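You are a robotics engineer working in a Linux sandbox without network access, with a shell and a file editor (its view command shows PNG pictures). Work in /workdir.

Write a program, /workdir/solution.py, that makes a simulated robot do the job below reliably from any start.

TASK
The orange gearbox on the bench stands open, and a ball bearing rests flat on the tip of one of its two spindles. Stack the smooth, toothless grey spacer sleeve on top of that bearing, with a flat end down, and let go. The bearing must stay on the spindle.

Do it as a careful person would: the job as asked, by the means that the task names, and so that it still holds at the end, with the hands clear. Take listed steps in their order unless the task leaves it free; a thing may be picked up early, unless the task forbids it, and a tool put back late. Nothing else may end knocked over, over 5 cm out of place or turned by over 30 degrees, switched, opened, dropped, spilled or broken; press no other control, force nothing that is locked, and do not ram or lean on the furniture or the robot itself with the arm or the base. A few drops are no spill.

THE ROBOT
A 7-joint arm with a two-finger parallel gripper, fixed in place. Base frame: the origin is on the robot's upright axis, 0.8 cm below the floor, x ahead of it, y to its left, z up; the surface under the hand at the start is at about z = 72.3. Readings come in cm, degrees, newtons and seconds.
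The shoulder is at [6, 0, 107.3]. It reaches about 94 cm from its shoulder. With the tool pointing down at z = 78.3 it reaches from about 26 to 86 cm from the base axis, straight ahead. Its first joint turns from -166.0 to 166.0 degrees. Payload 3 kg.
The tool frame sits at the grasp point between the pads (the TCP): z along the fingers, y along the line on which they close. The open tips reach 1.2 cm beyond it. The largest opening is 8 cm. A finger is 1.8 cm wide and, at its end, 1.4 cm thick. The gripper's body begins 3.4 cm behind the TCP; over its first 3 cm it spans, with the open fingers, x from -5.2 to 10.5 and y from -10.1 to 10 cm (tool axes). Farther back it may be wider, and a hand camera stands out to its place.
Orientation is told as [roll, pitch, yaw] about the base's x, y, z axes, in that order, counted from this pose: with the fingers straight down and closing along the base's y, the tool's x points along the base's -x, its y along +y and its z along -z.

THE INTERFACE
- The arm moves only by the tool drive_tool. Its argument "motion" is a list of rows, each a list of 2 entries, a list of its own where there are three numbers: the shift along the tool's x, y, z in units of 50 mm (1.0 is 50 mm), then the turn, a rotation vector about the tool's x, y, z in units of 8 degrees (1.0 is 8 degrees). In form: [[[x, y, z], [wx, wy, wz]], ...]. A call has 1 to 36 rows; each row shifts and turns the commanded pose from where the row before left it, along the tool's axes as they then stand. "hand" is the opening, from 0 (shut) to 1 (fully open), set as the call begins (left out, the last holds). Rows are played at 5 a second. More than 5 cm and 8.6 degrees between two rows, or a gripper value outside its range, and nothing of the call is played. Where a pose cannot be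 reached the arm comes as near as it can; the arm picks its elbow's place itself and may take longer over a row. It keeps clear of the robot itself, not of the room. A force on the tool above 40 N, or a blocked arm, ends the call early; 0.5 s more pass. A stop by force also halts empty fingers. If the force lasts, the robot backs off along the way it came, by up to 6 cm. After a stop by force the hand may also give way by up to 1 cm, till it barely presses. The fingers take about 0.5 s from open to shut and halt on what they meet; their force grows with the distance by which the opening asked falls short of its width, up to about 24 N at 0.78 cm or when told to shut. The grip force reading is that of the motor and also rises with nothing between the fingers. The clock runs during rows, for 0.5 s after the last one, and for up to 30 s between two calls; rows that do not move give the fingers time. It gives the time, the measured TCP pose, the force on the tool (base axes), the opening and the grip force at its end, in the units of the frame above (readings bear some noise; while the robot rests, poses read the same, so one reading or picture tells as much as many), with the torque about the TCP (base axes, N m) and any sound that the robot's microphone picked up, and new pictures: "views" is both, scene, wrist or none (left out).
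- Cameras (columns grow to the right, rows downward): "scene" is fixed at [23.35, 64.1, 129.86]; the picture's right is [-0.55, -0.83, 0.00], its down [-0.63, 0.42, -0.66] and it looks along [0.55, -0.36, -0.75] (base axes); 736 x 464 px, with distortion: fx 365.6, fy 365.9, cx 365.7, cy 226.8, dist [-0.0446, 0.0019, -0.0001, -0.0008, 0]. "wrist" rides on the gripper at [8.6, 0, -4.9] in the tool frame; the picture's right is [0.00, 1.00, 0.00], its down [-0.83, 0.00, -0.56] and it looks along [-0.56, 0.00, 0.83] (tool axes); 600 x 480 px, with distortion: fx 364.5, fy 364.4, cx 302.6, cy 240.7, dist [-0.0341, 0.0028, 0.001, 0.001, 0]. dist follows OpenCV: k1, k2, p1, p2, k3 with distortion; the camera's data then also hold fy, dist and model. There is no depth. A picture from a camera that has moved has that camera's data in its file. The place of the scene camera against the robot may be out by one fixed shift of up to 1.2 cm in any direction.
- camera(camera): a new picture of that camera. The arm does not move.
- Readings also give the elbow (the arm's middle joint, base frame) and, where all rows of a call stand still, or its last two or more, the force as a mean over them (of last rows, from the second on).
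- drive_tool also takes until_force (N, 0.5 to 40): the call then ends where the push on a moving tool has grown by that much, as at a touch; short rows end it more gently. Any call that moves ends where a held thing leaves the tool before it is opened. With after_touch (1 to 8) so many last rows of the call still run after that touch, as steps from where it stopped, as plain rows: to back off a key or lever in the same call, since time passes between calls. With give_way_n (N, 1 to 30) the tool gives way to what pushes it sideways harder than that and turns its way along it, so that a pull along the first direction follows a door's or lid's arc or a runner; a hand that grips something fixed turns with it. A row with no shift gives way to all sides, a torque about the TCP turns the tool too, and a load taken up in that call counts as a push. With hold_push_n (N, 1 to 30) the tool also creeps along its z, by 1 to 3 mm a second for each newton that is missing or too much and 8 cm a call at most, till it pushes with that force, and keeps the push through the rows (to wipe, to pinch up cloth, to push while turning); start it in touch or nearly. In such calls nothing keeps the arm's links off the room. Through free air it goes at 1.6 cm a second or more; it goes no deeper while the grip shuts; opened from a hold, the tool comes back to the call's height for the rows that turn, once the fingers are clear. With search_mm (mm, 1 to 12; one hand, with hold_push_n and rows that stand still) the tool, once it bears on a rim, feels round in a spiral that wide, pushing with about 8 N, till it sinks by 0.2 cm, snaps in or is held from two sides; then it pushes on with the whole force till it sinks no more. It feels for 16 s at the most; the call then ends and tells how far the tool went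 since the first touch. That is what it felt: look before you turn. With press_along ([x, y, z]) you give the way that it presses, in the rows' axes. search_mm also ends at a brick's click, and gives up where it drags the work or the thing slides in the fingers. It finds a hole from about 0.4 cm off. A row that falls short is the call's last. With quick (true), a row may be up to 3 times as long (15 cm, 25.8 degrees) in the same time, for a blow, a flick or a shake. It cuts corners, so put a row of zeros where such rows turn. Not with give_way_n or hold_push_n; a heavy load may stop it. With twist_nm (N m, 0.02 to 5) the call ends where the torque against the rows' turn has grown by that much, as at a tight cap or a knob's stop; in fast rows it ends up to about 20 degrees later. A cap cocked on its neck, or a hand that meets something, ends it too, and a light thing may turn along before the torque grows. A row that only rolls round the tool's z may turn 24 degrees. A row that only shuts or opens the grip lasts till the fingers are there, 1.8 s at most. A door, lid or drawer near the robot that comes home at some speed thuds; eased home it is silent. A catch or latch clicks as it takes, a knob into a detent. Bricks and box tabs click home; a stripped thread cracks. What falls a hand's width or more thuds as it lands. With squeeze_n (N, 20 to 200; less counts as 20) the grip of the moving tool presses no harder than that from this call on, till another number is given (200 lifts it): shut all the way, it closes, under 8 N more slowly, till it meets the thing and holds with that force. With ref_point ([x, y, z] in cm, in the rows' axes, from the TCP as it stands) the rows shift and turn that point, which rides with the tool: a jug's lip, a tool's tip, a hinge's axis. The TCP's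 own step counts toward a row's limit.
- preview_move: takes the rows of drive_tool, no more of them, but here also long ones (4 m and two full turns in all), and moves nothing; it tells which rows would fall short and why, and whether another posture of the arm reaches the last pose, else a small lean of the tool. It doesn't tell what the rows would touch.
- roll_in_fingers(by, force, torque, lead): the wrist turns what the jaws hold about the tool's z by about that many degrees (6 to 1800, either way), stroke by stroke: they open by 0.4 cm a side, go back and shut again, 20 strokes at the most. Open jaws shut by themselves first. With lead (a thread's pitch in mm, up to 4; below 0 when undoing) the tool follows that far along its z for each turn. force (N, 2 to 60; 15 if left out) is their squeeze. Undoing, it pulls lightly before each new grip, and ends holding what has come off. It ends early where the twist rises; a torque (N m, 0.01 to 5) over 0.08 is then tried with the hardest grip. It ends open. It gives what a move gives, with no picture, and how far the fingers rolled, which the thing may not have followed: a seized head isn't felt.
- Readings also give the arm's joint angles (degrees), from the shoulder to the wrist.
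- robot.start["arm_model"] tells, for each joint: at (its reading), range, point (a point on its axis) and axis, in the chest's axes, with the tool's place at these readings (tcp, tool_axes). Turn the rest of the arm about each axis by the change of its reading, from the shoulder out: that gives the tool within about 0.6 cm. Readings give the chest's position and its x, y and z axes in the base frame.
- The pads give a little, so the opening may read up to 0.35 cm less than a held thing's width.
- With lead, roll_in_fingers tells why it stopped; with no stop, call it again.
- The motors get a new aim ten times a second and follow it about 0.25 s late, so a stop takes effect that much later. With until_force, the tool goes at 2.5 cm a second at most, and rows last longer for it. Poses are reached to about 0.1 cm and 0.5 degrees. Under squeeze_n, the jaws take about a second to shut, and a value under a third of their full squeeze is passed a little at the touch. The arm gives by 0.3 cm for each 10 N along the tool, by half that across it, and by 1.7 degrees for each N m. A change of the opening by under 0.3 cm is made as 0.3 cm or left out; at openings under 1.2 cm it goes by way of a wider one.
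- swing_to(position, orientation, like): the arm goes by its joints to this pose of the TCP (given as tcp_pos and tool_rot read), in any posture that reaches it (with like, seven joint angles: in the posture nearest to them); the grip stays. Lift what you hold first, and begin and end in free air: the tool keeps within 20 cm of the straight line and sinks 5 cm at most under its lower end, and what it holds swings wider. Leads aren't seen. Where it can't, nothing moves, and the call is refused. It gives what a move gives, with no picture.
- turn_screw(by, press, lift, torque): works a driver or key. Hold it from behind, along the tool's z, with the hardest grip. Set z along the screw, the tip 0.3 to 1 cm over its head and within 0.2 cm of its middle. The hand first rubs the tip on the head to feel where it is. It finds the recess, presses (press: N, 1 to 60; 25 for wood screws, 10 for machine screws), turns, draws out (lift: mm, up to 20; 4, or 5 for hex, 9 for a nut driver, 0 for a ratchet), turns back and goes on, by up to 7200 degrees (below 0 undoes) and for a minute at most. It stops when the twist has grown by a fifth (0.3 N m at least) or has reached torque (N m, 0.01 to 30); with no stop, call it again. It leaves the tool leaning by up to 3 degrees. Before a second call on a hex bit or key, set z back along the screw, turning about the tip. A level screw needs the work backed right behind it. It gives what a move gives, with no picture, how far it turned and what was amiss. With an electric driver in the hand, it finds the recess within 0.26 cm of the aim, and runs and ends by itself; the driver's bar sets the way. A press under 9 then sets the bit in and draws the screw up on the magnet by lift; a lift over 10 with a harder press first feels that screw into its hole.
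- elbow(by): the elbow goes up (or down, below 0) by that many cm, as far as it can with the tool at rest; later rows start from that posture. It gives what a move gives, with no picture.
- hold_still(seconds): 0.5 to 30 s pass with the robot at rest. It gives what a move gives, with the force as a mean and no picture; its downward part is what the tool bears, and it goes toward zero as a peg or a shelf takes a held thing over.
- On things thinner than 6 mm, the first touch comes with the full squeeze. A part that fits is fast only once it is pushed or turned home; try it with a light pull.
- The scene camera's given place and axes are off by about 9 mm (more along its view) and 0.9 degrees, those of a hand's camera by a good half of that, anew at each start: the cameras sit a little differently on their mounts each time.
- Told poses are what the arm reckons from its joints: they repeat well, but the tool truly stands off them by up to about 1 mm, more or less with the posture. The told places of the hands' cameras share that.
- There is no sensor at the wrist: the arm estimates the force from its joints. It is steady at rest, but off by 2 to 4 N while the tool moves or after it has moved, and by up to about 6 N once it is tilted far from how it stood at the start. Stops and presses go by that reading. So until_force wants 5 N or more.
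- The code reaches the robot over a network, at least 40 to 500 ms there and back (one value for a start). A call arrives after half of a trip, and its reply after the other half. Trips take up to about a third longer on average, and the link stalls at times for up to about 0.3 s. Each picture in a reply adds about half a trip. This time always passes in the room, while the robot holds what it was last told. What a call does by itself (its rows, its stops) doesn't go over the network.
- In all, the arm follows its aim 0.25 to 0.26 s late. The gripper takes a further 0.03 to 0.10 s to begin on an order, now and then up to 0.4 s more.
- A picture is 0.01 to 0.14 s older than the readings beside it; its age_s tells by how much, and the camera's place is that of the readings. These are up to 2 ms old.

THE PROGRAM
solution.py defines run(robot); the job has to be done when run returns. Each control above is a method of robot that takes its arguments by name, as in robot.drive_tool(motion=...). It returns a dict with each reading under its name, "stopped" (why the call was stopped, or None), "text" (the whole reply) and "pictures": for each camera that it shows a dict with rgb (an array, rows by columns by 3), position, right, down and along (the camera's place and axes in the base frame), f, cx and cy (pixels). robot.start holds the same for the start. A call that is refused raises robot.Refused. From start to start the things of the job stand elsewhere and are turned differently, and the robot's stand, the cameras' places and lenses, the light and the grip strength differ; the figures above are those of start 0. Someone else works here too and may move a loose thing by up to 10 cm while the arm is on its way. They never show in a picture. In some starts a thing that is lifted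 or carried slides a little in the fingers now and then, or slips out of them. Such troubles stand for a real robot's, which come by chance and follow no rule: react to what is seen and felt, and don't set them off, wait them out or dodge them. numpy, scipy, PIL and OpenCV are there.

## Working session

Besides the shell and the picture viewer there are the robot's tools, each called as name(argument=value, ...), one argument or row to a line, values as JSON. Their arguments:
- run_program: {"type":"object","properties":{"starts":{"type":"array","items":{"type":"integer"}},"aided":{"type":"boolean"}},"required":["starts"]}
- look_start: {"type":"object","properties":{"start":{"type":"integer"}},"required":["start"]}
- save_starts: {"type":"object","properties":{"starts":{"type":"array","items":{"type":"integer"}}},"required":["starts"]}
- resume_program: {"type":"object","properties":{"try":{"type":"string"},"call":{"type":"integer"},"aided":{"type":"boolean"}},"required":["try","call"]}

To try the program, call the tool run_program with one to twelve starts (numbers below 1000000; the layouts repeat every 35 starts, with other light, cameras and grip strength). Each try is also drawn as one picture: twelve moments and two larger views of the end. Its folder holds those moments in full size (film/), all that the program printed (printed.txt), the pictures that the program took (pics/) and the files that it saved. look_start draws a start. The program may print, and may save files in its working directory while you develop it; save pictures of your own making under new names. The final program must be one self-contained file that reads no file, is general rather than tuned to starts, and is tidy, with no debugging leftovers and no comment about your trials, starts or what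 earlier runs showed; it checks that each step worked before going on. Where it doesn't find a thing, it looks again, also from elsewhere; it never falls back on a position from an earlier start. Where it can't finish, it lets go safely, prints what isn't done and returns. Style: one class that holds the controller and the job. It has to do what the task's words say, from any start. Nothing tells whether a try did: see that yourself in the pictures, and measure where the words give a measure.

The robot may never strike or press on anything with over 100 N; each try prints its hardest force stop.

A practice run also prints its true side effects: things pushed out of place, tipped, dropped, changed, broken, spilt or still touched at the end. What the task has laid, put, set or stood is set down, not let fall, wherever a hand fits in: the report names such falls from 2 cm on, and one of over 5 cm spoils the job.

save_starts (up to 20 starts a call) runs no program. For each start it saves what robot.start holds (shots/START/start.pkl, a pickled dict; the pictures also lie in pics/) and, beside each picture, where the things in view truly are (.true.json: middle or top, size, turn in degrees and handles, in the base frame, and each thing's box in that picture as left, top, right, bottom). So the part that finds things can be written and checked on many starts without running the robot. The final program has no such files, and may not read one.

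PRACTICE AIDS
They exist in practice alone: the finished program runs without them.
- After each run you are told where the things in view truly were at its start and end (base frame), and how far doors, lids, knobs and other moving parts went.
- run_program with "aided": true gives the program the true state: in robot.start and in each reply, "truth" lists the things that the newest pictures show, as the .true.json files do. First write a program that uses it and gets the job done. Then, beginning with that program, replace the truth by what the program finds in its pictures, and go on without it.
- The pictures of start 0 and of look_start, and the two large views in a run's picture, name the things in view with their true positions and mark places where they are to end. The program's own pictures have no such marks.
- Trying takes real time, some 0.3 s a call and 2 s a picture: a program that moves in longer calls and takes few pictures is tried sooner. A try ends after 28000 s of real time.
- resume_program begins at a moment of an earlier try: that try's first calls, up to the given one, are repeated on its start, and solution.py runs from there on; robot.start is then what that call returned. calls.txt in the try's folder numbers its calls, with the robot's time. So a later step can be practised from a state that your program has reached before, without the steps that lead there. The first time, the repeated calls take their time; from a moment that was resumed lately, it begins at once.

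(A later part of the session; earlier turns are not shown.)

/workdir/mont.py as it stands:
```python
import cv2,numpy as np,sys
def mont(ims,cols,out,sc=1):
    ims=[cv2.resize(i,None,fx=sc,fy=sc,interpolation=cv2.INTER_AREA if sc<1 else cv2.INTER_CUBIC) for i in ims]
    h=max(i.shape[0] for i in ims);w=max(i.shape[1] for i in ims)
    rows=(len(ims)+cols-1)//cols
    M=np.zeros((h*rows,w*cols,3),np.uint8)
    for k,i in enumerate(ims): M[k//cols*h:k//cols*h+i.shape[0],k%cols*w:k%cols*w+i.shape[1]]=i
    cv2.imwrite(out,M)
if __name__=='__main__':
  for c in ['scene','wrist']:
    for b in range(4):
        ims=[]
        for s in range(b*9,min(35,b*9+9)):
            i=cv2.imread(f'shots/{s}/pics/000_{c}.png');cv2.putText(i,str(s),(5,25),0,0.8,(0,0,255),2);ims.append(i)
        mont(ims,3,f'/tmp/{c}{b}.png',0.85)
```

```bash
cd /workdir && sed -n 1,330p src/b_job.py
```

```text
# ------------------------------------------------------------------- the job

class SpacerStacker:
    """Drives the arm and does the job, checking each step before the next."""

    def __init__(self, robot):
        self.robot = robot
        self.reading = robot.start
        self.mount = np.zeros(6)    # error of the hand camera's told place and axes
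        self.bench = NOMINAL_BENCH
        self.bearing = None         # middle of the bearing's top face
        self.station = None         # pose beside the gearbox where the held spacer is measured
        self.last_seen = None       # where the spacer was last seen or held
        self.gripped = None         # the middle of its top face, in the tool frame
        self.laying_tilt = None     # the hand's tilt at which it is to be set down
        self.chamfer_was_up = False
        self.turnovers = 0
        self.blocked = []           # grips on the way to which the hand met something
        self.gearbox_view = None    # the gearbox from straight above
        self.bench_views = []       # views from which the bare bench is mapped
        view = self.view()
        self.lens = (view.place - self.pose[:3]) @ tool_axes(self.pose)
        self.gaze = view.axes[:, 2] @ tool_axes(self.pose)

    def run(self):
        try:
            self.find_bearing()
            self.survey_bench()
            self.measure_bearing()
            for _ in range(MOST_PICKS):
                if self.pick_spacer() and self.carry(self.station):
                    self.stack()
                    if not self.holding and self.stack_stands():
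                        self.move(raised(self.station, 12))
                        print("Done: the spacer stands on the bearing, and the hand is clear.")
                        return
                self.empty_hand()
            raise RuntimeError("it could not be brought there in a sure grip")
        except (RuntimeError, self.robot.Refused) as trouble:
            self.let_go_safely()
            print(f"Not done: the spacer is not stacked on the bearing, because {trouble}.")

    # ------------------------------------------------------------ controller

    @property
    def pose(self):
        return np.r_[self.reading["tcp_pos"], self.reading["tool_rot"]]

    @property
    def holding(self):
        return abs(self.reading["finger_gap"] - 2 * SPACER_R) < 0.45

    @property
    def fell_short(self):
        return "out of reach" in self.reading["text"]

    def view(self):
        """The hand camera's picture in the newest reading."""
        return remount(make_view(self.reading["pictures"]["wrist"], True), self.mount)

    def play(self, rows, rest=2, **options):
        """Play rows and come to rest. Returns whether the tool met something."""
        rows = rows + [[[0, 0, 0], [0, 0, 0]]] * rest
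        for first in range(0, len(rows), 36):
            self.reading = self.robot.drive_tool(motion=rows[first:first + 36], **options)
            stopped = self.reading["stopped"]
            if stopped or self.fell_short:
                return bool(stopped) and "left the tool" not in stopped
        return False

    def move(self, *goals, step=3.0, **options):
        """Go through the poses. Returns whether the last one was reached."""
        met = self.play(rows_through(self.pose, goals, step), **options)
        if met and "until_force" not in options:
            raise RuntimeError("the arm met something on its way")
        return not met and np.linalg.norm((self.pose - goals[-1])[:3]) < 0.5

    def look(self, *goals, **options):
        """Go through the poses and take a picture with the hand at rest."""
        self.move(*goals, rest=3, views="wrist", **options)
        return self.view()

    def aloft(self, pose):
        """The pose, at least high enough to clear the things on the bench."""
        return at_height(pose, max(pose[2], self.bench + 15))

    def fly_to(self, goal, hand=1.0):
        """Lead the empty hand to a pose and take a picture. Returns whether it got there.

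        It is quick only high up and short of the fixtures, and feels the rest of its way.
        """
        if abs(self.reading["joint angles"][2]) > 70:
            self.untangle()
        start, end = self.aloft(self.pose), self.aloft(goal)
        quick = [start]
        if apart(start, end) > 10 or abs(to_polar(end)[5] - to_polar(start)[5]) > 30:
            quick += [eased(drawn_in(pose, CLEAR_REACH)) for pose in (start, end)]
        if apart(end, SHOULDER) < CLEAR_REACH:
            quick.append(end)
        self.move(*quick, hand=hand)
        return self.move(end, goal, step=1.5, until_force=GUARD, views="wrist")

    def untangle(self):
        """Swing the shoulder back to its usual posture, high up."""
        start, pose = self.aloft(self.pose), self.lookout(azimuth(self.pose), 22)
        if self.move(start, eased(drawn_in(start, CLEAR_REACH)), pose):
            self.reading = self.robot.swing_to(
                position=pose[:3].tolist(), orientation=pose[3:].tolist(),
                like=[float(azimuth(pose)), -5, 0, 116, 0, 92, 0])

    def touch_down(self, goal):
        """Lower the hand toward a goal. Returns whether it bore twice on the same spot."""
        for _ in range(4):
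            height = self.pose[2]
            if not self.play(rows_through(self.pose, [goal], 0.12), until_force=7):
                return False
            if height - self.pose[2] < 0.08:
                return True
        return False

    def aim(self, target, turn, tilt, distance):
        """The pose from which the hand camera looks straight at a point."""
        pose = pose_at(target, turn, tilt)
        pose[:3] -= tool_axes(pose) @ (self.lens + distance * self.gaze)
        return pose

    def lookout(self, toward, tilt):
        """A high pose near the robot, from which to look over the bench."""
        return from_polar(np.array([44, np.clip(toward, -115, 115), self.bench + 40, 0, tilt, 0]))

    def finger_cover(self, view):
        """A test for points that the fingers hide from the hand camera."""
        tcp, axes, gap = self.pose[:3], tool_axes(self.pose), self.reading["finger_gap"]

        def hidden(points):
            line = (np.linspace(points, 0.6 * points + 0.4 * view.place, 12) - tcp) @ axes
            return ((abs(line[..., 0]) < 1.1) & (abs(line[..., 1]) > gap / 2 - 0.15)
                    & (line[..., 2] < 1.4)).any(axis=0)

        return hidden

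    # ---------------------------------------------------- bearing and bench

    def start_views(self):
        return [make_view(picture, name == "wrist") for name, picture in self.robot.start["pictures"].items()]

    def find_bearing(self):
        """Look round the bench till the bearing shows straight ahead of the hand."""
        level = at_height(SHOULDER, self.bench + BEARING_HEIGHT)
        hints = [place for view in self.start_views() for place in bearing_candidates(view, level, 96)[:1]]
        sweep = azimuth(self.pose) + np.array([0, 45, 90, -45, -90, -135, 135])
        for toward in [*map(azimuth, hints), *sweep]:
            for _ in range(2):
                view = self.look(self.lookout(toward, -10), hand=1.0)
                found = bearing_candidates(view, level, 96)
                if not found:
                    break
                toward = azimuth(found[0])
                if abs(toward - azimuth(self.pose)) < 8:
                    self.bearing = found[0]
                    self.bench_views.append(view)
                    return
        raise RuntimeError("no bearing was seen in an orange gearbox")

    def survey_bench(self):
        """Look over the bench between the robot and the gearbox, and note the spacer."""
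        views = [self.look(self.lookout(azimuth(self.bearing) + side, 22)) for side in (-25, 25)]
        self.bench_views += views
        found = [peak for view in views + self.start_views() for peak in spacer_candidates(view, self.bench, UP)]
        if found:
            self.last_seen = max(found, key=lambda peak: peak[0])[1]

    def measure_bearing(self):
        """Sight the bearing from all round, which also tells how the camera is mounted."""
        sightings = []

        def sight(*poses, rough):
            view = self.look(*poses)
            near = bearing_candidates(view, self.bearing, 8) if rough else []
            fit = fit_rims(view, BEARING, (near + [self.bearing])[0], (0.5, 1.0) if rough else (0.2, 0.4))
            if fit.support < 0.5 or apart(self.pose, poses[-1]) > 2:
                raise RuntimeError("the bearing could not be measured from close by")
            sightings.append((view, in_camera(view, fit.top)))
            self.bench_views.append(view)
            self.mount, self.bearing = solve_mount(sightings)
            self.bench = self.bearing[2] - BEARING_HEIGHT
            return view

        def facing(turn, tilt, reach):
            return drawn_in(self.aim(self.bearing, turn, tilt, 25), reach)

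        sight(facing(0, -5, 75), rough=True)
        sight(facing(90, 0, 76), rough=True)
        self.gearbox_view = sight(facing(180, 15, 76), facing(180, GRIP_TILT, 90), rough=True)
        self.station = self.choose_station()
        sight(raised(self.station, 4), self.station, rough=False)
        sight(pose_at(raised(self.bearing, HOVER_HEIGHT), 180), rough=False)

    def room_map(self):
        """A 1 cm grid over the bench, with each cell's distance from all but bare bench."""
        grid = level_grid(at_height((self.pose[:3] + self.bearing) / 2, self.bench), 50, MAP_STEP)
        bare = np.any([bare_bench(remount(view, self.mount), grid) for view in self.bench_views], axis=0)
        return grid[::4, ::4], ndimage.distance_transform_edt(bare)[::4, ::4] * MAP_STEP

    def choose_station(self):
        """A pose over bare bench that still has the bearing in the hand camera's view."""
        grid, room = self.room_map()
        short, aside = ((self.bearing - grid) @ unit(azimuth(self.bearing) + side) for side in (0, 90))
        cost = short + 0.2 * abs(aside) - 3 * np.minimum(room, 3)
        cost += 100 * ((abs(short - 9.5) > 1.2) | (abs(aside) > 7))
        place = at_height(grid[lowest_cell(cost)], self.bearing[2] + HOVER_HEIGHT)
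        return np.r_[place, pose_at(self.bearing, 180)[3:]]

    # --------------------------------------------------------------- picking

    def overhead(self, place):
        """The pose for a close look straight down on a place on the bench."""
        return self.aim(at_height(place, self.bench + SPACER_H), turn_range(place)[1], GRIP_TILT, 24)

    def search_poses(self):
        """Where to look for the spacer: its last place from above and aslant, then all round."""
        if self.last_seen is not None:
            place = at_height(self.last_seen, self.bench + SPACER_H)
            yield self.overhead(place)
            for turn in (-48, 48):
                yield self.aim(place, turn, -10 if apart(place, SHOULDER) > 45 else 68, 32)
        for side in (0, -40, 40, 80, -80):
            for tilt in (25, 0):
                yield self.lookout(azimuth(self.bearing) + side, tilt)

    def find_spacer(self):
        """The spacer's fit, and a view of its surroundings from straight above."""
        for pose in self.search_poses():
            self.fly_to(pose)
            spacer = spot_spacer(self.view(), self.bench)
            if spacer and (apart(self.view().place, spacer.top) > 4 or self.pose[2] > self.bench + 25):
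                self.fly_to(self.overhead(spacer.top))
                if lean(spacer.normal) < 45:
                    spacer = spot_spacer(self.view(), self.bench)
            if spacer:
                self.bench_views.append(self.view())
                return spacer, self.view()
        raise RuntimeError("it was not found within reach")

    def choose_attitude(self, point, choices, view):
        """Of (turn, tilt, drawback) choices, the pose that keeps the hand clearest of other things."""
        grid = level_grid(at_height(point, self.bench), 16, MAP_STEP)
        heights = 3.5 * (from_above(view, grid)[1] & ~bare_bench(view, grid))
        rgb, shown = from_above(remount(self.gearbox_view, self.mount), grid + WALL_HEIGHT * UP)
        walls = ndimage.binary_opening(orange(rgb) > 0.5) & shown & (apart(grid, self.bearing) < 13)
        heights[ndimage.binary_dilation(walls)] = WALL_HEIGHT + 0.5
        heights[apart(grid, self.bearing) < 3] = BEARING_HEIGHT + 1.5

        def cost(choice):
            turn, tilt, drawback = choice
            hand = point + np.vstack([FINGER_POINTS, BODY_POINTS]) @ tool_axes(pose_at(point, turn, tilt)).T
            columns, rows, _ = np.round((hand - grid[0, 0]) / MAP_STEP).astype(int).T
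            overlap = np.maximum(heights[rows, columns] - (hand[:, 2] - self.bench), 0)
            if (overlap * (heights[rows, columns] > WALL_HEIGHT)).max() > 0.8:
                return np.inf
            fingers, body = np.split(overlap, [len(FINGER_POINTS)])
            return 4 * fingers.mean() + 15 * body.mean() + drawback

        best = min(choices, key=cost)
        if np.isinf(cost(best)):
            raise RuntimeError("it lies where the hand cannot get at it")
        return pose_at(point, *best[:2])

    def choose_grip(self, spacer, view, tilt):
        """A grip across a level diameter of the spacer."""
        point = at_height(spacer_middle(spacer), max(spacer_middle(spacer)[2], self.bench + 2))
        least, easiest, most = turn_range(point)
        choices = []
        for turn in np.arange(-80, most, 3):
            yaw = azimuth(point) + turn
            askew = abs(unit(yaw + 90) @ spacer.normal)
            tried = sum(apart(grip, point) < 2 and unit(grip[5]) @ unit(yaw) > 0.9
                        for grip in self.blocked)
            drawback = 30 * max(askew - 0.06, 0) + abs(turn - easiest) / 300 + 2 * tried
            choices.append((turn, tilt, drawback) if turn >= least else (turn, 10, drawback + 1))
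        return self.choose_attitude(point, choices, view)

    def refit(self, spacer, slack):
        """Fit the spacer again, in the picture just taken between the open fingers."""
        view, top, normal = self.view(), spacer.top, spacer.normal
        if normal @ (view.place - spacer_middle(spacer)) < 0:
            top, normal = top - SPACER_H * normal, -normal
        return fit_rims(view, SPACER_ON_BENCH, top, (slack, 1.5 * slack), normal,
                        0.08 * (lean(normal) > 0), self.finger_cover(view))

    def needs_turning_over(self, spacer):
        """Whether the end that was up at first is now down, as it may be after a fall."""
        if lean(spacer.normal) > 5 or abs(self.pose[4] - GRIP_TILT) > 5:
            return False
        chamfer_up = chamfer_glint(self.view(), spacer.top) > 0.12
        self.chamfer_was_up |= chamfer_up
        return self.chamfer_was_up and not chamfer_up and self.turnovers < MOST_TURNOVERS

    def pick_spacer(self):
        """Grip the spacer. Returns whether it is held so that it can be stacked."""
        spacer, view = self.find_spacer()
        overturned = False
        for tilt in (GRIP_TILT, TIPPING_TILTS[0]):
            grip = self.choose_grip(spacer, view, tilt)
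            if not self.fly_to(raised(grip, 3.3), hand=AJAR):
                self.blocked.append(grip)
                return self.again("The hand could not get near the spacer")
            spacer = self.refit(spacer, 0.3)
            if spacer.support < 0.45:
                return self.again("The spacer is no longer where it was")
            overturned |= self.needs_turning_over(spacer)
            if not overturned or not 36 < apart(grip, SHOULDER) < 61:
                break
        if not self.close_on(spacer, np.r_[grip_point(spacer), grip[3:]]):
            return False
        if grip[4] == TIPPING_TILTS[0]:
            self.laying_tilt = TIPPING_TILTS[1]
            self.turnovers += 1
        if overturned or abs(self.laying_tilt - GRIP_TILT) > 5:
            return self.again("The spacer has to be set upright first")
        return True

    def close_on(self, spacer, grip):
        """Lower the open fingers round the spacer and shut them. Returns whether they hold it."""
        self.move(raised(grip, 2), step=1.0, until_force=GUARD)
        if self.touch_down(grip) or self.fell_short:
            self.blocked.append(grip)
            return self.again("The fingers could not get down beside the spacer")
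```

```bash
cd /workdir && sed -n 331,800p src/b_job.py; cat build.sh hook.sh; cat src/y_hook.py src/z_dev.py
```

```text
        self.look(grip)
        if lean(spacer.normal) < 5:
            spacer = self.refit(spacer, 0.15)
            if spacer.support < 0.35 or apart(spacer.top, self.pose) > 0.5:
                return self.again("The spacer is not between the fingers")
        top, normal = np.array([spacer.top - self.pose[:3], spacer.normal]) @ tool_axes(self.pose)
        level_tilt = (np.degrees(np.arctan2(normal[0], -normal[2])) + 80) % 180 - 80
        self.gripped, self.laying_tilt = top * [1, 0, 1], np.clip(level_tilt, -15, 40)
        self.play([], rest=4, hand=0.0)
        return self.holding or self.again("The fingers missed the spacer")

    @staticmethod
    def again(reason):
        print(f"{reason}; trying again.")
        return False

    # -------------------------------------------------------------- carrying

    def carry_height(self, place):
        """Low over the bench, rising to clear the gearbox."""
        return np.interp(apart(place, self.bearing), [14, 22],
                         [self.bearing[2] + HOVER_HEIGHT, self.bench + CARRY_HEIGHT])

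    def carry(self, goal):
        """Take the spacer to a pose, over bare bench. Returns whether it got there."""
        grid, room = self.room_map()
        distance = apart(grid, SHOULDER)
        cost = 1 + 12 * np.clip(1 - room / 6, 0, 1) ** 2
        cost += 50 * ((distance < 28) | (distance > apart(self.station, SHOULDER) + 1))
        cells = cheapest_path(cost, lowest_cell(apart(grid, self.pose)), lowest_cell(apart(grid, goal)))
        path = ndimage.uniform_filter1d(grid[cells], 5, axis=0, mode="nearest")[2:-2:2]
        turns = np.linspace(to_polar(self.pose)[5], to_polar(goal)[5], len(path))
        most = np.interp(apart(path, SHOULDER), [30, 55], [50, 200])
        way = [pose_at(at_height(place, self.carry_height(place)), turn)
               for place, turn in zip(path, np.clip(turns, turn_range(path)[0], most))]
        lifted = at_height(self.pose, self.carry_height(self.pose))
        self.look(raised(self.pose, 0.5), *map(eased, [lifted, *way]), goal)
        if not self.holding:
            return self.again("The spacer has slipped out of the fingers")
        return not self.fell_short or self.again("The arm cannot get there in this posture")

    def set_down(self):
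        """Lower the held spacer onto free bench, as near level as the hand can turn it."""
        grid, room = self.room_map()
        cost = apart(grid, self.pose) + 6 * np.clip(9 - room, 0, 9)
        cost += 100 * ((apart(grid, self.bearing) < 22) | (abs(apart(grid, SHOULDER) - 50) > 10))
        spot = grid[lowest_cell(cost)]
        if self.carry(pose_at(raised(spot, CARRY_HEIGHT), 70)):
            choices = [(turn, self.laying_tilt, abs(turn - 70) / 300) for turn in range(40, 101, 10)]
            view = max(self.bench_views, key=lambda seen: from_above(seen, level_grid(spot, 14, 1))[1].sum())
            self.move(raised(self.choose_attitude(raised(spot, 2.5), choices, view), 1.5), until_force=GUARD)
        if self.holding:
            self.touch_down(at_height(self.pose, self.bench + 0.7))

    def empty_hand(self):
        """Set down what is held, open the fingers and rise."""
        if self.holding:
            self.set_down()
        self.last_seen = self.pose[:3]
        self.play([], rest=4, hand=AJAR)
        self.move(self.aloft(self.pose), step=1.5)

    def let_go_safely(self):
        try:
            self.empty_hand()
        except (RuntimeError, self.robot.Refused):
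            if self.holding:
                self.touch_down(at_height(self.pose, self.bench + 0.7))
            self.play([], rest=4, hand=AJAR)
            self.move(raised(self.pose, 8), until_force=GUARD)

    # -------------------------------------------------------------- stacking

    def measure_held(self):
        """At the station, fit the bearing and the held spacer in one picture."""
        view = self.view()
        bearing = fit_rims(view, BEARING, self.bearing, (0.1, 0.03))
        if bearing.support < 0.5:
            raise RuntimeError("the bearing no longer rests on its spindle")
        self.bearing = bearing.top
        gripped = self.pose[:3] + tool_axes(self.pose) @ self.gripped
        held = max((fit_rims(view, SPACER_AT_GEARBOX, raised(gripped, -sunk), (0.25, 0.4),
                             lean_slack=0.05, hidden=self.finger_cover(view))
                    for sunk in (0.0, 0.5, 1.0)), key=lambda fit: fit.support)
        sure = held.support > 0.7 and np.linalg.norm(held.top - gripped) < 1.0 and lean(held.normal) < 6
        return held if sure else None

    def stack(self):
        """Set the spacer on the bearing and let go; keep it if it needs a new grip."""
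        for attempt in range(5):
            held = self.holding and self.measure_held()
            if not held:
                self.again("The spacer has slid too far in the fingers")
                return
            if self.lower_onto_bearing(held, 0.05 + 0.015 * attempt) or not self.holding:
                self.play([], rest=5, hand=AJAR)
                self.move(raised(self.pose, 4), step=0.7)
                return
            self.again("The spacer does not sit true on the bearing")
            self.look(raised(self.pose, 0.2), raised(self.pose, 2), at_height(self.station, self.pose[2] + 2),
                      self.station, step=1.5)

    def lower_onto_bearing(self, held, slack):
        """Bring the spacer level and centred into touch. Returns whether it sits so."""
        view = self.view()
        top, normal = in_camera(view, held.top), held.normal @ view.axes
        level = Rotation.from_rotvec(np.cross(held.normal, UP))
        seat = np.r_[raised(self.bearing, SPACER_H) - level.apply(held.top - self.pose[:3]),
                     (level * rotation(self.pose)).as_euler("xyz", degrees=True)]

        def top_face(view):
            return view.place + view.axes @ top, view.axes @ normal

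        def unmoved(view):
            hidden = self.finger_cover(view)
            return self.holding and spacer_is_at(view, *top_face(view), 0.055, slack, hidden)

        def imbalance(view):
            """The share of the stack's balance that the spacer's offset and lean use up."""
            middle, axis = top_face(view)
            offset = apart(middle - (SPACER_H + BEARING_H) * axis, self.bearing)
            return offset / TOPPLING_OFFSET + lean(axis) / TOPPLING_LEAN

        way = [at_height(self.pose, seat[2] + 1.7), raised(seat, 1.7), raised(seat, 0.7)]
        view, touch = self.look(*way, step=1.5), seat[2]
        for allowed in (0.3, 0.37, 0.44, 0.5):
            if self.fell_short or not unmoved(view):
                break
            rows = rows_through(self.pose, [raised(seat, 0.45), raised(seat, -0.6)], 0.06)
            met = self.play(rows, until_force=5, views="wrist")
            if met and abs(self.pose[2] - touch) < 0.2 and imbalance(self.view()) < allowed:
                return unmoved(self.view())
            touch = self.pose[2]
            view = self.look(at_height(self.pose, seat[2] + 0.6), step=0.2)
        return False

    def stack_stands(self):
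        """Look aslant on the gearbox. Returns whether the spacer stands on the bearing."""
        view = self.look(raised(self.pose, 3), pose_at(raised(self.bearing, 9), 180))
        if spacer_is_at(view, raised(self.bearing, SPACER_H), UP, 0.3, 0.7):
            return True
        if fit_rims(view, BEARING, self.bearing, (0.1, 0.1)).support < 0.6:
            raise RuntimeError("the bearing has come off its spindle")
        return self.again("The spacer is not on the bearing")


def run(robot):
    SpacerStacker(robot).run()
#!/bin/bash
cd /workdir; cat src/a_vision.py src/b_job.py > final.py
if [ "$1" = dev ]; then cat final.py src/z_dev.py > solution.py; else cp final.py solution.py; fi
python3 -c "import solution" && wc -l solution.py
#!/bin/bash
cd /workdir; ./build.sh dev; echo "$1" >> solution.py; cat src/y_hook.py >> solution.py

_pick=SpacerStacker.pick_spacer
_nt=SpacerStacker.needs_turning_over
def _needs(self,s):
    r=_nt(self,s)
    return r or (MODES==['flip'] and self.turnovers==0)
SpacerStacker.needs_turning_over=_needs
def _hooked(self):
    ok=_pick(self)
    if MODES==['flip'] or not self.holding or getattr(self,'_done',False): return ok
    self._done=True
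    mode=MODES[int(round(self.robot.start['tcp_pos'][1]*100))%len(MODES)]
    print('HOOK',mode)
    if mode=='side':
        self.move(raised(self.pose,4.5)); self.move(pose_at(self.pose[:3],70,15),pose_at(self.pose[:3],TURN,-24)); self.touch_down(at_height(self.pose,self.bench+.7))
    elif mode=='plate':
        self.carry(self.station)
        g=at_height(self.station,self.bench+8); g[:2]=self.bearing[:2]+[-DX,DY]
        self.move(at_height(g,self.pose[2]),g,until_force=8)
    elif mode=='station':
        self.carry(self.station)
    elif mode=='tray':
        T={t['name']:t for l in LOG for t in l.get('truth',[])}
        c=np.array(T['parts tray']['centre'])
        self.carry(pose_at(at_height(c+[-6.2,0,0],self.bench+6),150))
    self.play([],rest=4,hand=1.0)
    return False
SpacerStacker.pick_spacer=_hooked


import pickle, sys, traceback
_fit, _run, LOG, FITS = fit_rims, run, [], []
def _caller():
    names=[f.name for f in traceback.extract_stack() if f.name in SpacerStacker.__dict__ and f.name not in ('run','play')]
    return '/'.join(names[-2:])
def fit_rims(view, rims, top, slack, normal=UP, lean_slack=0.0, hidden=None):
    f=_fit(view,rims,top,slack,normal,lean_slack,hidden)
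    key='ball' if rims is BEARING else 'spacer'
    t=[t for t in LOG[-1].get('truth',[]) if key in t['name']]
    e=(f.top-(.7 if key=='ball' else 1.1)*f.normal-t[0]['centre']).round(2).tolist()+[t[0]['tilt']] if t else None
    print('    fit',_caller(),key,'sup %.2f'%f.support,'moved',(f.top-top).round(2),'lean',np.degrees(f.normal[:2]).round(1),'ERR',e)
    FITS.append(dict(k=len(LOG)-1,who=_caller(),key=key,sup=f.support,moved=f.top-top,top=f.top,normal=f.normal,err=e))
    return f
_at=spacer_is_at
def spacer_is_at(view, top, normal, across, along, hidden=None):
    ok=_at(view,top,normal,across,along,hidden); s=normed(top-view.place); m=FITS[-1]['moved']
    B=LOG[-1]['B']
    print('    AT',ok,'across %.3f along %.2f'%(np.linalg.norm(np.cross(m,s)),m@s),'e %.3f lean %.2f dz %.2f'%(apart(top-3.6*normal,B),lean(normal),top[2]-2.2-B[2]))
    return ok
_gl=chamfer_glint
def chamfer_glint(*a):
    g=_gl(*a); print('    GLINT %.2f'%g,FITS[-1]['err']); return g
class _R:
    def __init__(s,r): s.r=r; s.start=r.start; s.Refused=r.Refused; LOG.append(dict(r.start,tag='start'))
    def __getattr__(s,n):
        def call(**k):
            L=getattr(s.r,n)(**k); LOG.append(dict(L,tag=_caller(),args=k,mount=s.job.mount,B=s.job.bearing))
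            if 'tcp_pos' in L: print(L['clock'],_caller(),len(k.get('motion',[])),L['tcp_pos'],L['tool_rot'],'F',L.get('mean force',L['force']),'gap',L['finger_gap'],(L['stopped'] or '')[:70],'SHORT' if 'out of reach' in L['text'] else '')
            return L
        return call
def run(robot):
    r=_R(robot); r.job=SpacerStacker(r)
    try: r.job.run()
    except Exception: traceback.print_exc(file=sys.stdout)
    pickle.dump(LOG,open('log.pkl','wb')); pickle.dump(FITS,open('fits.pkl','wb'))
    print(' '*3000)
```

```bash
cd /workdir && ./build.sh && ls && cat summ.py after.sh pics.py
```

```text
974 solution.py
after.sh
build.sh
collect.py
ed.py
explore1.py
final.py
hook.sh
ik.py
ikdata.pkl
inhand.py
joints.py
mock.py
mont.py
mounts.pkl
ov.py
pics
pics.py
post.py
runs
shots
show.py
solution.py
src
start0
summ.py
t1.py
t10.py
t11.py
t12.py
t2.py
t3.py
t4.py
t5.py
t6.py
t7.py
t8.py
t9.py
tt.py
vis.py
vis2.py
xbase.py
import sys,pickle,glob,numpy as np,re
for d in sorted(glob.glob('runs/'+sys.argv[1]),key=lambda d:(d[:8],int(d.split('start')[1]))):
    F=pickle.load(open(d+'/fits.pkl','rb')); txt=open(d+'/printed.txt').read()
    msgs=[l.strip()[:60].replace('The spacer ','').split(';')[0] for l in txt.splitlines() if re.match('[A-Z]',l)]
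    print(d[5:],'SHORT'*('SHORT' in txt),msgs)
    b=[f for f in F if f['key']=='ball']; s=[f for f in F if 'pick' in f['who']]
    if b and s: print('   ball sup min %.2f'%min(f['sup'] for f in b),b[-1]['err'],'pick sup min %.2f'%min(f['sup'] for f in s),s[-1]['err'])
    st={}
    for f in F:
        if f['key']=='spacer' and 'stack' in f['who'] and (f['k'] not in st or f['sup']>st[f['k']]['sup']): st[f['k']]=f
    for f in st.values():
        if 'lower' not in f['who'] or np.linalg.norm(f['moved'])>.06 or f['sup']<.75: print('    ',f['k'],f['who'][-14:],'%.2f'%f['sup'],f['moved'].round(2),np.degrees(f['normal'][:2]).round(1),f['err'])
#!/bin/bash
# after.sh run pattern n
sed -n "/$2/,\$p" runs/$1/printed.txt | grep -v "measure_held\|fit stack" | sed -E 's/ F \[[^]]*\]//; s/stopped in row ([0-9]+): the/STOP\1/' | head -n $3 | cut -c1-140
import sys,pickle
from final import *
from mont import mont
def pics(run,t0,t1,n=99,scale=1):
    L=pickle.load(open(f'runs/{run}/log.pkl','rb')); o=[]
    for k,l in enumerate(L):
        if t0<=l['clock']<=t1 and 'wrist' in (l.get('pictures') or {}):
            im=np.ascontiguousarray(np.asarray(l['pictures']['wrist']['rgb'])[...,::-1]).astype(np.uint8); im=cv2.resize(im,None,fx=scale,fy=scale,interpolation=cv2.INTER_AREA); cv2.putText(im,f"{run} {k} {l['clock']}",(3,15),0,.5,(0,0,255),1); o.append(im)
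    return o[:n]
if __name__=='__main__': mont(pics(sys.argv[1],float(sys.argv[2]),float(sys.argv[3]),int(sys.argv[4]),.8),3,'/tmp/a.png')
```

run_program(
  starts=[54,61,64,66,68,69],
)

```text
start 54: the program ran to its end; ended at 83 s after 23 calls; force stops 0; side effects: none; picture: runs/020_start54/film.png
truly, at the start (base frame, cm): twenty-two millimetre bearing spacer middle [43.2, 58.2, 73.4], turned -77.0 degrees; ball bearing middle [72.1, 36.9, 79.1], turned -178.0 degrees; new spur gear middle [51.3, 30.3, 73.3], turned -178.0 degrees; reducer pinion middle [52.8, 48.4, 73.6], turned -178.0 degrees; parts tray middle [52.8, 48.4, 73.6], turned -88.0 degrees; twenty-four-tooth timing pulley middle [52.5, 20.3, 73.3], turned -178.0 degrees; sockets drawer middle [36.8, 34.3, 60.7], slid to 0.0 (shut 0.0, open 33.6); shaft coupling middle [52.8, 11.3, 74.3], turned -178.0 degrees
truly, at the end (base frame, cm): twenty-two millimetre bearing spacer middle [72.1, 36.8, 80.9], turned 7.0 degrees; ball bearing middle [72.1, 36.9, 79.1], turned -178.0 degrees; new spur gear middle [51.3, 30.3, 73.3], turned -178.0 degrees; click wrench setting dial middle [78.1, 55.6, 93.9], turned to 0.0 degrees (shut 0.0, open 120.0); reducer pinion middle [52.8, 48.4, 73.6], turned -178.0 degrees; click wrench middle [77.0, 57.4, 95.7], turned to -0.0 degrees (shut 0.0, open 32.0); parts tray middle [52.8, 48.4, 73.6], turned -88.0 degrees; twenty-four-tooth timing pulley middle [52.5, 20.3, 73.3], turned -178.0 degrees; shaft coupling middle [52.8, 11.3, 74.3], turned -178.0 degrees; reducer cover middle [91.0, 39.2, 74.1], turned -88.0 degrees; sockets drawer middle [36.8, 34.3, 60.7], slid to 0.0 (shut 0.0, open 33.6); thumb screw middle [92.7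, 54.9, 73.5], turned 178.0 degrees; wiping cloth middle [90.8, 15.8, 72.4], its own corners [[84.3, 24.1, 72.4], [82.6, 10.1, 72.3], [96.9, 7.6, 72.4], [98.8, 22.2, 72.6]], 100% lying open
truly, parts that move: sockets drawer slides from 0 (shut) to 336 (open) mm: 0 at the start, 0 to 0 on the way, 0 at the end; belt pluck button slides from 0 (shut) to 4 (open) mm: -0 at the start, -0 to -0 on the way, -0 at the end; click wrench setting dial turns from 0 (shut) to 120 (open) degrees: 0 at the start, 0 to 0 on the way, 0 at the end; click wrench turns from 0 (shut) to 32 (open) degrees: -0 at the start, -0 to -0 on the way, -0 at the end; fingers drawer slides from 0 (shut) to 336 (open) mm: 0 at the start, 0 to 0 on the way, 0 at the end
Done: the spacer stands on the bearing, and the hand is clear.

start 61: the program ran to its end; ended at 90 s after 26 calls; force stops 0; side effects: none; picture: runs/020_start61/film.png
truly, at the start (base frame, cm): twenty-two millimetre bearing spacer middle [22.0, 38.6, 73.0], turned -133.0 degrees; ball bearing middle [48.2, 73.5, 78.7], turned -141.0 degrees; reducer pinion middle [30.0, 65.8, 73.2], turned -141.0 degrees; parts tray middle [30.0, 65.8, 73.1], turned -51.0 degrees; new spur gear middle [39.8, 50.6, 72.9], turned -141.0 degrees; sockets drawer middle [21.8, 50.0, 60.3], slid to 0.0 (shut 0.0, open 33.6)
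truly, at the end (base frame, cm): twenty-two millimetre bearing spacer middle [48.2, 73.6, 80.5], turned -42.0 degrees; ball bearing middle [48.2, 73.5, 78.7], turned -141.0 degrees; reducer pinion middle [30.0, 65.8, 73.2], turned -141.0 degrees; parts tray middle [30.0, 65.8, 73.1], turned -51.0 degrees; click wrench middle [39.6, 92.8, 95.2], turned to -0.0 degrees (shut 0.0, open 32.0); new spur gear middle [39.8, 50.6, 72.9], turned -141.0 degrees; twenty-four-tooth timing pulley middle [46.9, 43.5, 72.9], turned -141.0 degrees; reducer cover middle [61.8, 86.9, 73.6], turned -51.0 degrees; shaft coupling middle [52.5, 36.5, 73.9], turned -141.0 degrees; thumb screw middle [53.5, 100.4, 73.1], turned -145.0 degrees; wiping cloth middle [75.8, 68.3, 71.9], its own corners [[65.6, 70.9, 71.9], [72.8, 58.8, 71.9], [85.6, 65.5, 71.9], [78.3, 78.1, 72.1]], 100% lying open; sockets drawer middle [21.8, 50.0, 60.3], slid to 0.0 (shut 0.0, open 33.6)
truly, parts that move: sockets drawer slides from 0 (shut) to 336 (open) mm: 0 at the start, 0 to 0 on the way, 0 at the end; click wrench setting dial turns from 0 (shut) to 120 (open) degrees: 0 at the start, 0 to 0 on the way, 0 at the end; click wrench turns from 0 (shut) to 32 (open) degrees: -0 at the start, -0 to -0 on the way, -0 at the end; belt pluck button slides from 0 (shut) to 4 (open) mm: -0 at the start, -0 to -0 on the way, -0 at the end; fingers drawer slides from 0 (shut) to 336 (open) mm: 0 at the start, 0 to 0 on the way, 0 at the end
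Done: the spacer stands on the bearing, and the hand is clear.

start 64: the program ran to its end; ended at 169 s after 54 calls; force stops 0; side effects: none; picture: runs/020_start64/film.png
truly, at the start (base frame, cm): twenty-two millimetre bearing spacer middle [29.5, 52.0, 71.6], turned -21.0 degrees; ball bearing middle [75.3, 41.5, 77.3], turned 175.0 degrees; shaft coupling middle [53.1, 15.5, 72.5], turned 175.0 degrees; twenty-four-tooth timing pulley middle [53.9, 24.5, 71.5], turned 175.0 degrees; gripper finger middle [49.5, -8.8, 72.3], turned -93.0 degrees; new spur gear middle [53.7, 34.5, 71.5], turned 175.0 degrees; gripper finger middle [54.8, -9.2, 72.3], turned -95.0 degrees
truly, at the end (base frame, cm): twenty-two millimetre bearing spacer middle [75.3, 41.5, 79.1], turned 61.0 degrees; ball bearing middle [75.3, 41.5, 77.3], turned 175.0 degrees; click wrench setting dial middle [83.3, 59.4, 92.1], turned to 0.0 degrees (shut 0.0, open 120.0); reducer pinion middle [57.1, 52.3, 71.8], turned 175.0 degrees; click wrench middle [82.4, 61.4, 93.9], turned to -0.0 degrees (shut 0.0, open 32.0); parts tray middle [57.1, 52.3, 71.8], turned -95.0 degrees; new spur gear middle [53.7, 34.5, 71.5], turned 175.0 degrees; twenty-four-tooth timing pulley middle [53.9, 24.5, 71.5], turned 175.0 degrees; shaft coupling middle [53.1, 15.5, 72.5], turned 175.0 degrees; reducer cover middle [94.4, 41.7, 72.3], turned -95.0 degrees; thumb screw middle [97.7, 57.2, 71.7], turned 172.0 degrees; wiping cloth middle [91.6, 18.5, 70.6], its own corners [[86.1, 27.5, 70.6], [82.9, 13.8, 70.5], [96.8, 9.7, 70.6], [100.2, 24.0, 70.8]], 100% lying open; sockets drawer middle [40.0, 42.7, 58.9], slid to 0.0 (shut 0.0, open 33.6)
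truly, parts that move: belt pluck button slides from 0 (shut) to 4 (open) mm: -0 at the start, -0 to -0 on the way, -0 at the end; click wrench setting dial turns from 0 (shut) to 120 (open) degrees: 0 at the start, 0 to 0 on the way, 0 at the end; click wrench turns from 0 (shut) to 32 (open) degrees: -0 at the start, -0 to -0 on the way, -0 at the end; sockets drawer slides from 0 (shut) to 336 (open) mm: 0 at the start, 0 to 0 on the way, 0 at the end; fingers drawer slides from 0 (shut) to 336 (open) mm: 0 at the start, 0 to 0 on the way, 0 at the end
The spacer has slipped out of the fingers; trying again.
The spacer has slipped out of the fingers; trying again.
Done: the spacer stands on the bearing, and the hand is clear.

start 66: the program ran to its end; ended at 153 s after 48 calls; force stops 0; side effects: none; picture: runs/020_start66/film.png
truly, at the start (base frame, cm): twenty-two millimetre bearing spacer middle [41.5, 13.1, 72.8], turned 83.0 degrees; ball bearing middle [79.9, 35.4, 78.5], turned 174.0 degrees; reducer pinion middle [53.0, 36.0, 73.0], turned 174.0 degrees; parts tray middle [53.0, 36.0, 72.9], turned -96.0 degrees; new spur gear middle [49.2, 18.3, 72.7], turned 174.0 degrees; sockets drawer middle [44.6, 37.5, 60.1], slid to 0.0 (shut 0.0, open 33.6)
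truly, at the end (base frame, cm): twenty-two millimetre bearing spacer middle [79.9, 35.4, 80.3], turned -176.0 degrees; ball bearing middle [79.9, 35.4, 78.5], turned 174.0 degrees; click wrench setting dial middle [88.2, 53.2, 93.3], turned to 0.0 degrees (shut 0.0, open 120.0); click wrench middle [87.4, 55.2, 95.1], turned to -0.0 degrees (shut 0.0, open 32.0); reducer pinion middle [53.0, 36.0, 73.0], turned 174.0 degrees; parts tray middle [53.0, 36.0, 72.9], turned -96.0 degrees; new spur gear middle [49.2, 18.3, 72.7], turned 174.0 degrees; reducer cover middle [99.0, 35.3, 73.4], turned -96.0 degrees; thumb screw middle [102.6, 50.7, 72.9], turned 170.0 degrees; twenty-four-tooth timing pulley middle [49.1, 8.2, 72.7], turned 174.0 degrees; sockets drawer middle [44.6, 37.5, 60.1], slid to 0.0 (shut 0.0, open 33.6); wiping cloth middle [95.7, 12.2, 71.8], its own corners [[90.3, 21.2, 71.8], [86.9, 7.6, 71.7], [100.7, 3.3, 71.8], [104.4, 17.4, 72.0]], 100% lying open
truly, parts that move: sockets drawer slides from 0 (shut) to 336 (open) mm: 0 at the start, 0 to 0 on the way, 0 at the end; click wrench setting dial turns from 0 (shut) to 120 (open) degrees: 0 at the start, 0 to 0 on the way, 0 at the end; click wrench turns from 0 (shut) to 32 (open) degrees: -0 at the start, -0 to -0 on the way, -0 at the end; fingers drawer slides from 0 (shut) to 336 (open) mm: 0 at the start, 0 to 0 on the way, 0 at the end; screws drawer slides from 0 (shut) to 336 (open) mm: 0 at the start, 0 to 0 on the way, 0 at the end; flanges drawer slides from 0 (shut) to 336 (open) mm: 0 at the start, 0 to 0 on the way, 0 at the end
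The spacer has slipped out of the fingers; trying again.
The spacer has slipped out of the fingers; trying again.
Done: the spacer stands on the bearing, and the hand is clear.

start 68: the program ran to its end; ended at 80 s after 23 calls; force stops 0; side effects: none; picture: runs/020_start68/film.png
truly, at the start (base frame, cm): twenty-two millimetre bearing spacer middle [44.8, 13.0, 73.1], turned -14.0 degrees; ball bearing middle [79.0, 35.5, 78.8], turned 176.0 degrees; gripper finger middle [54.1, -15.2, 73.8], turned -92.0 degrees; gripper finger middle [59.4, -15.5, 73.8], turned -94.0 degrees; encoder battery middle [54.6, -28.9, 74.5], turned -87.0 degrees; shaft coupling middle [62.4, -2.7, 74.0], turned 176.0 degrees; encoder battery middle [54.3, -34.2, 74.5], turned -105.0 degrees; twenty-four-tooth timing pulley middle [63.0, 6.3, 73.0], turned 176.0 degrees; encoder battery middle [54.0, -39.9, 74.5], turned -75.0 degrees; belt pluck button middle [74.9, -4.5, 74.2], slid to -0.0 (shut 0.0, open 0.4); screws drawer middle [40.0, -20.3, 60.4], slid to 0.0 (shut 0.0, open 33.6); battery tester test button middle [68.0, -41.7, 77.3], slid to -0.0 (shut 0.0, open 0.4); belt tension screw wheel middle [80.8, -23.6, 78.2], turned to 0.0 degrees (shut -1260.0, open 1260.0); tension carriage middle [80.9, -13.3, 75.3], slid to 0.0 (shut -0.4, open 0.4); new spur gear middle [62.7, 16.3, 73.0], turned 176.0 degrees
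truly, at the end (base frame, cm): twenty-two millimetre bearing spacer middle [79.1, 35.5, 80.6], turned 94.0 degrees; ball bearing middle [79.0, 35.5, 78.8], turned 176.0 degrees; reducer pinion middle [65.8, 34.1, 73.3], turned 176.0 degrees; parts tray middle [65.8, 34.1, 73.3], turned -94.0 degrees; click wrench setting dial middle [86.7, 53.6, 93.6], turned to 0.0 degrees (shut 0.0, open 120.0); click wrench middle [85.9, 55.5, 95.4], turned to -0.0 degrees (shut 0.0, open 32.0); new spur gear middle [62.7, 16.3, 73.0], turned 176.0 degrees; twenty-four-tooth timing pulley middle [63.0, 6.3, 73.0], turned 176.0 degrees; reducer cover middle [98.1, 36.0, 73.8], turned -94.0 degrees; wiping cloth middle [95.7, 12.8, 72.1], its own corners [[90.0, 21.6, 72.1], [87.1, 7.9, 72.0], [101.0, 4.1, 72.1], [104.3, 18.4, 72.3]], 100% lying open; shaft coupling middle [62.4, -2.7, 74.0], turned 176.0 degrees; thumb screw middle [101.2, 51.5, 73.2], turned 172.0 degrees
truly, parts that move: belt pluck button slides from 0 (shut) to 4 (open) mm: -0 at the start, -0 to -0 on the way, -0 at the end; screws drawer slides from 0 (shut) to 336 (open) mm: 0 at the start, 0 to 0 on the way, 0 at the end; battery tester test button slides from 0 (shut) to 4 (open) mm: -0 at the start, -0 to -0 on the way, -0 at the end; belt tension screw wheel turns from -1260 (shut) to 1260 (open) degrees: 0 at the start, 0 to 0 on the way, 0 at the end; tension carriage slides from -4 (shut) to 4 (open) mm: 0 at the start, 0 to 0 on the way, 0 at the end; click wrench setting dial turns from 0 (shut) to 120 (open) degrees: 0 at the start, 0 to 0 on the way, 0 at the end; click wrench turns from 0 (shut) to 32 (open) degrees: -0 at the start, -0 to -0 on the way, -0 at the end; flanges drawer slides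 from 0 (shut) to 336 (open) mm: 0 at the start, 0 to 0 on the way, 0 at the end
Done: the spacer stands on the bearing, and the hand is clear.

start 69: the program ran to its end; ended at 101 s after 31 calls; force stops 0; side effects: none; picture: runs/020_start69/film.png
truly, at the start (base frame, cm): twenty-two millimetre bearing spacer middle [26.0, 26.7, 73.0], turned 35.0 degrees; ball bearing middle [67.6, 45.4, 78.7], turned -176.0 degrees; shaft coupling middle [49.5, 19.0, 73.9], turned -176.0 degrees; twenty-four-tooth timing pulley middle [48.8, 27.9, 72.9], turned -176.0 degrees; new spur gear middle [47.1, 37.8, 72.9], turned -176.0 degrees; gripper finger middle [50.0, -8.3, 73.7], turned -84.0 degrees
truly, at the end (base frame, cm): twenty-two millimetre bearing spacer middle [67.6, 45.5, 80.6], turned 123.0 degrees; ball bearing middle [67.6, 45.4, 78.7], turned -176.0 degrees; new spur gear middle [47.1, 37.8, 72.9], turned -176.0 degrees; reducer pinion middle [47.7, 55.9, 73.2], turned -176.0 degrees; click wrench middle [71.5, 66.2, 95.3], turned to -0.0 degrees (shut 0.0, open 32.0); parts tray middle [47.7, 55.9, 73.2], turned -86.0 degrees; twenty-four-tooth timing pulley middle [48.8, 27.9, 72.9], turned -176.0 degrees; shaft coupling middle [49.5, 19.0, 73.9], turned -176.0 degrees; reducer cover middle [86.4, 48.6, 73.7], turned -86.0 degrees; sockets drawer middle [32.5, 41.1, 60.4], slid to 0.0 (shut 0.0, open 33.6); thumb screw middle [87.2, 64.4, 73.2], turned -180.0 degrees; wiping cloth middle [87.3, 25.3, 72.0], its own corners [[80.4, 33.3, 72.0], [79.4, 19.2, 71.9], [93.8, 17.4, 72.0], [94.9, 32.0, 72.2]], 100% lying open
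truly, parts that move: belt pluck button slides from 0 (shut) to 4 (open) mm: -0 at the start, -0 to -0 on the way, -0 at the end; click wrench turns from 0 (shut) to 32 (open) degrees: -0 at the start, -0 to -0 on the way, -0 at the end; sockets drawer slides from 0 (shut) to 336 (open) mm: 0 at the start, 0 to 0 on the way, 0 at the end
The spacer is no longer where it was; trying again.
Done: the spacer stands on the bearing, and the hand is clear.
```

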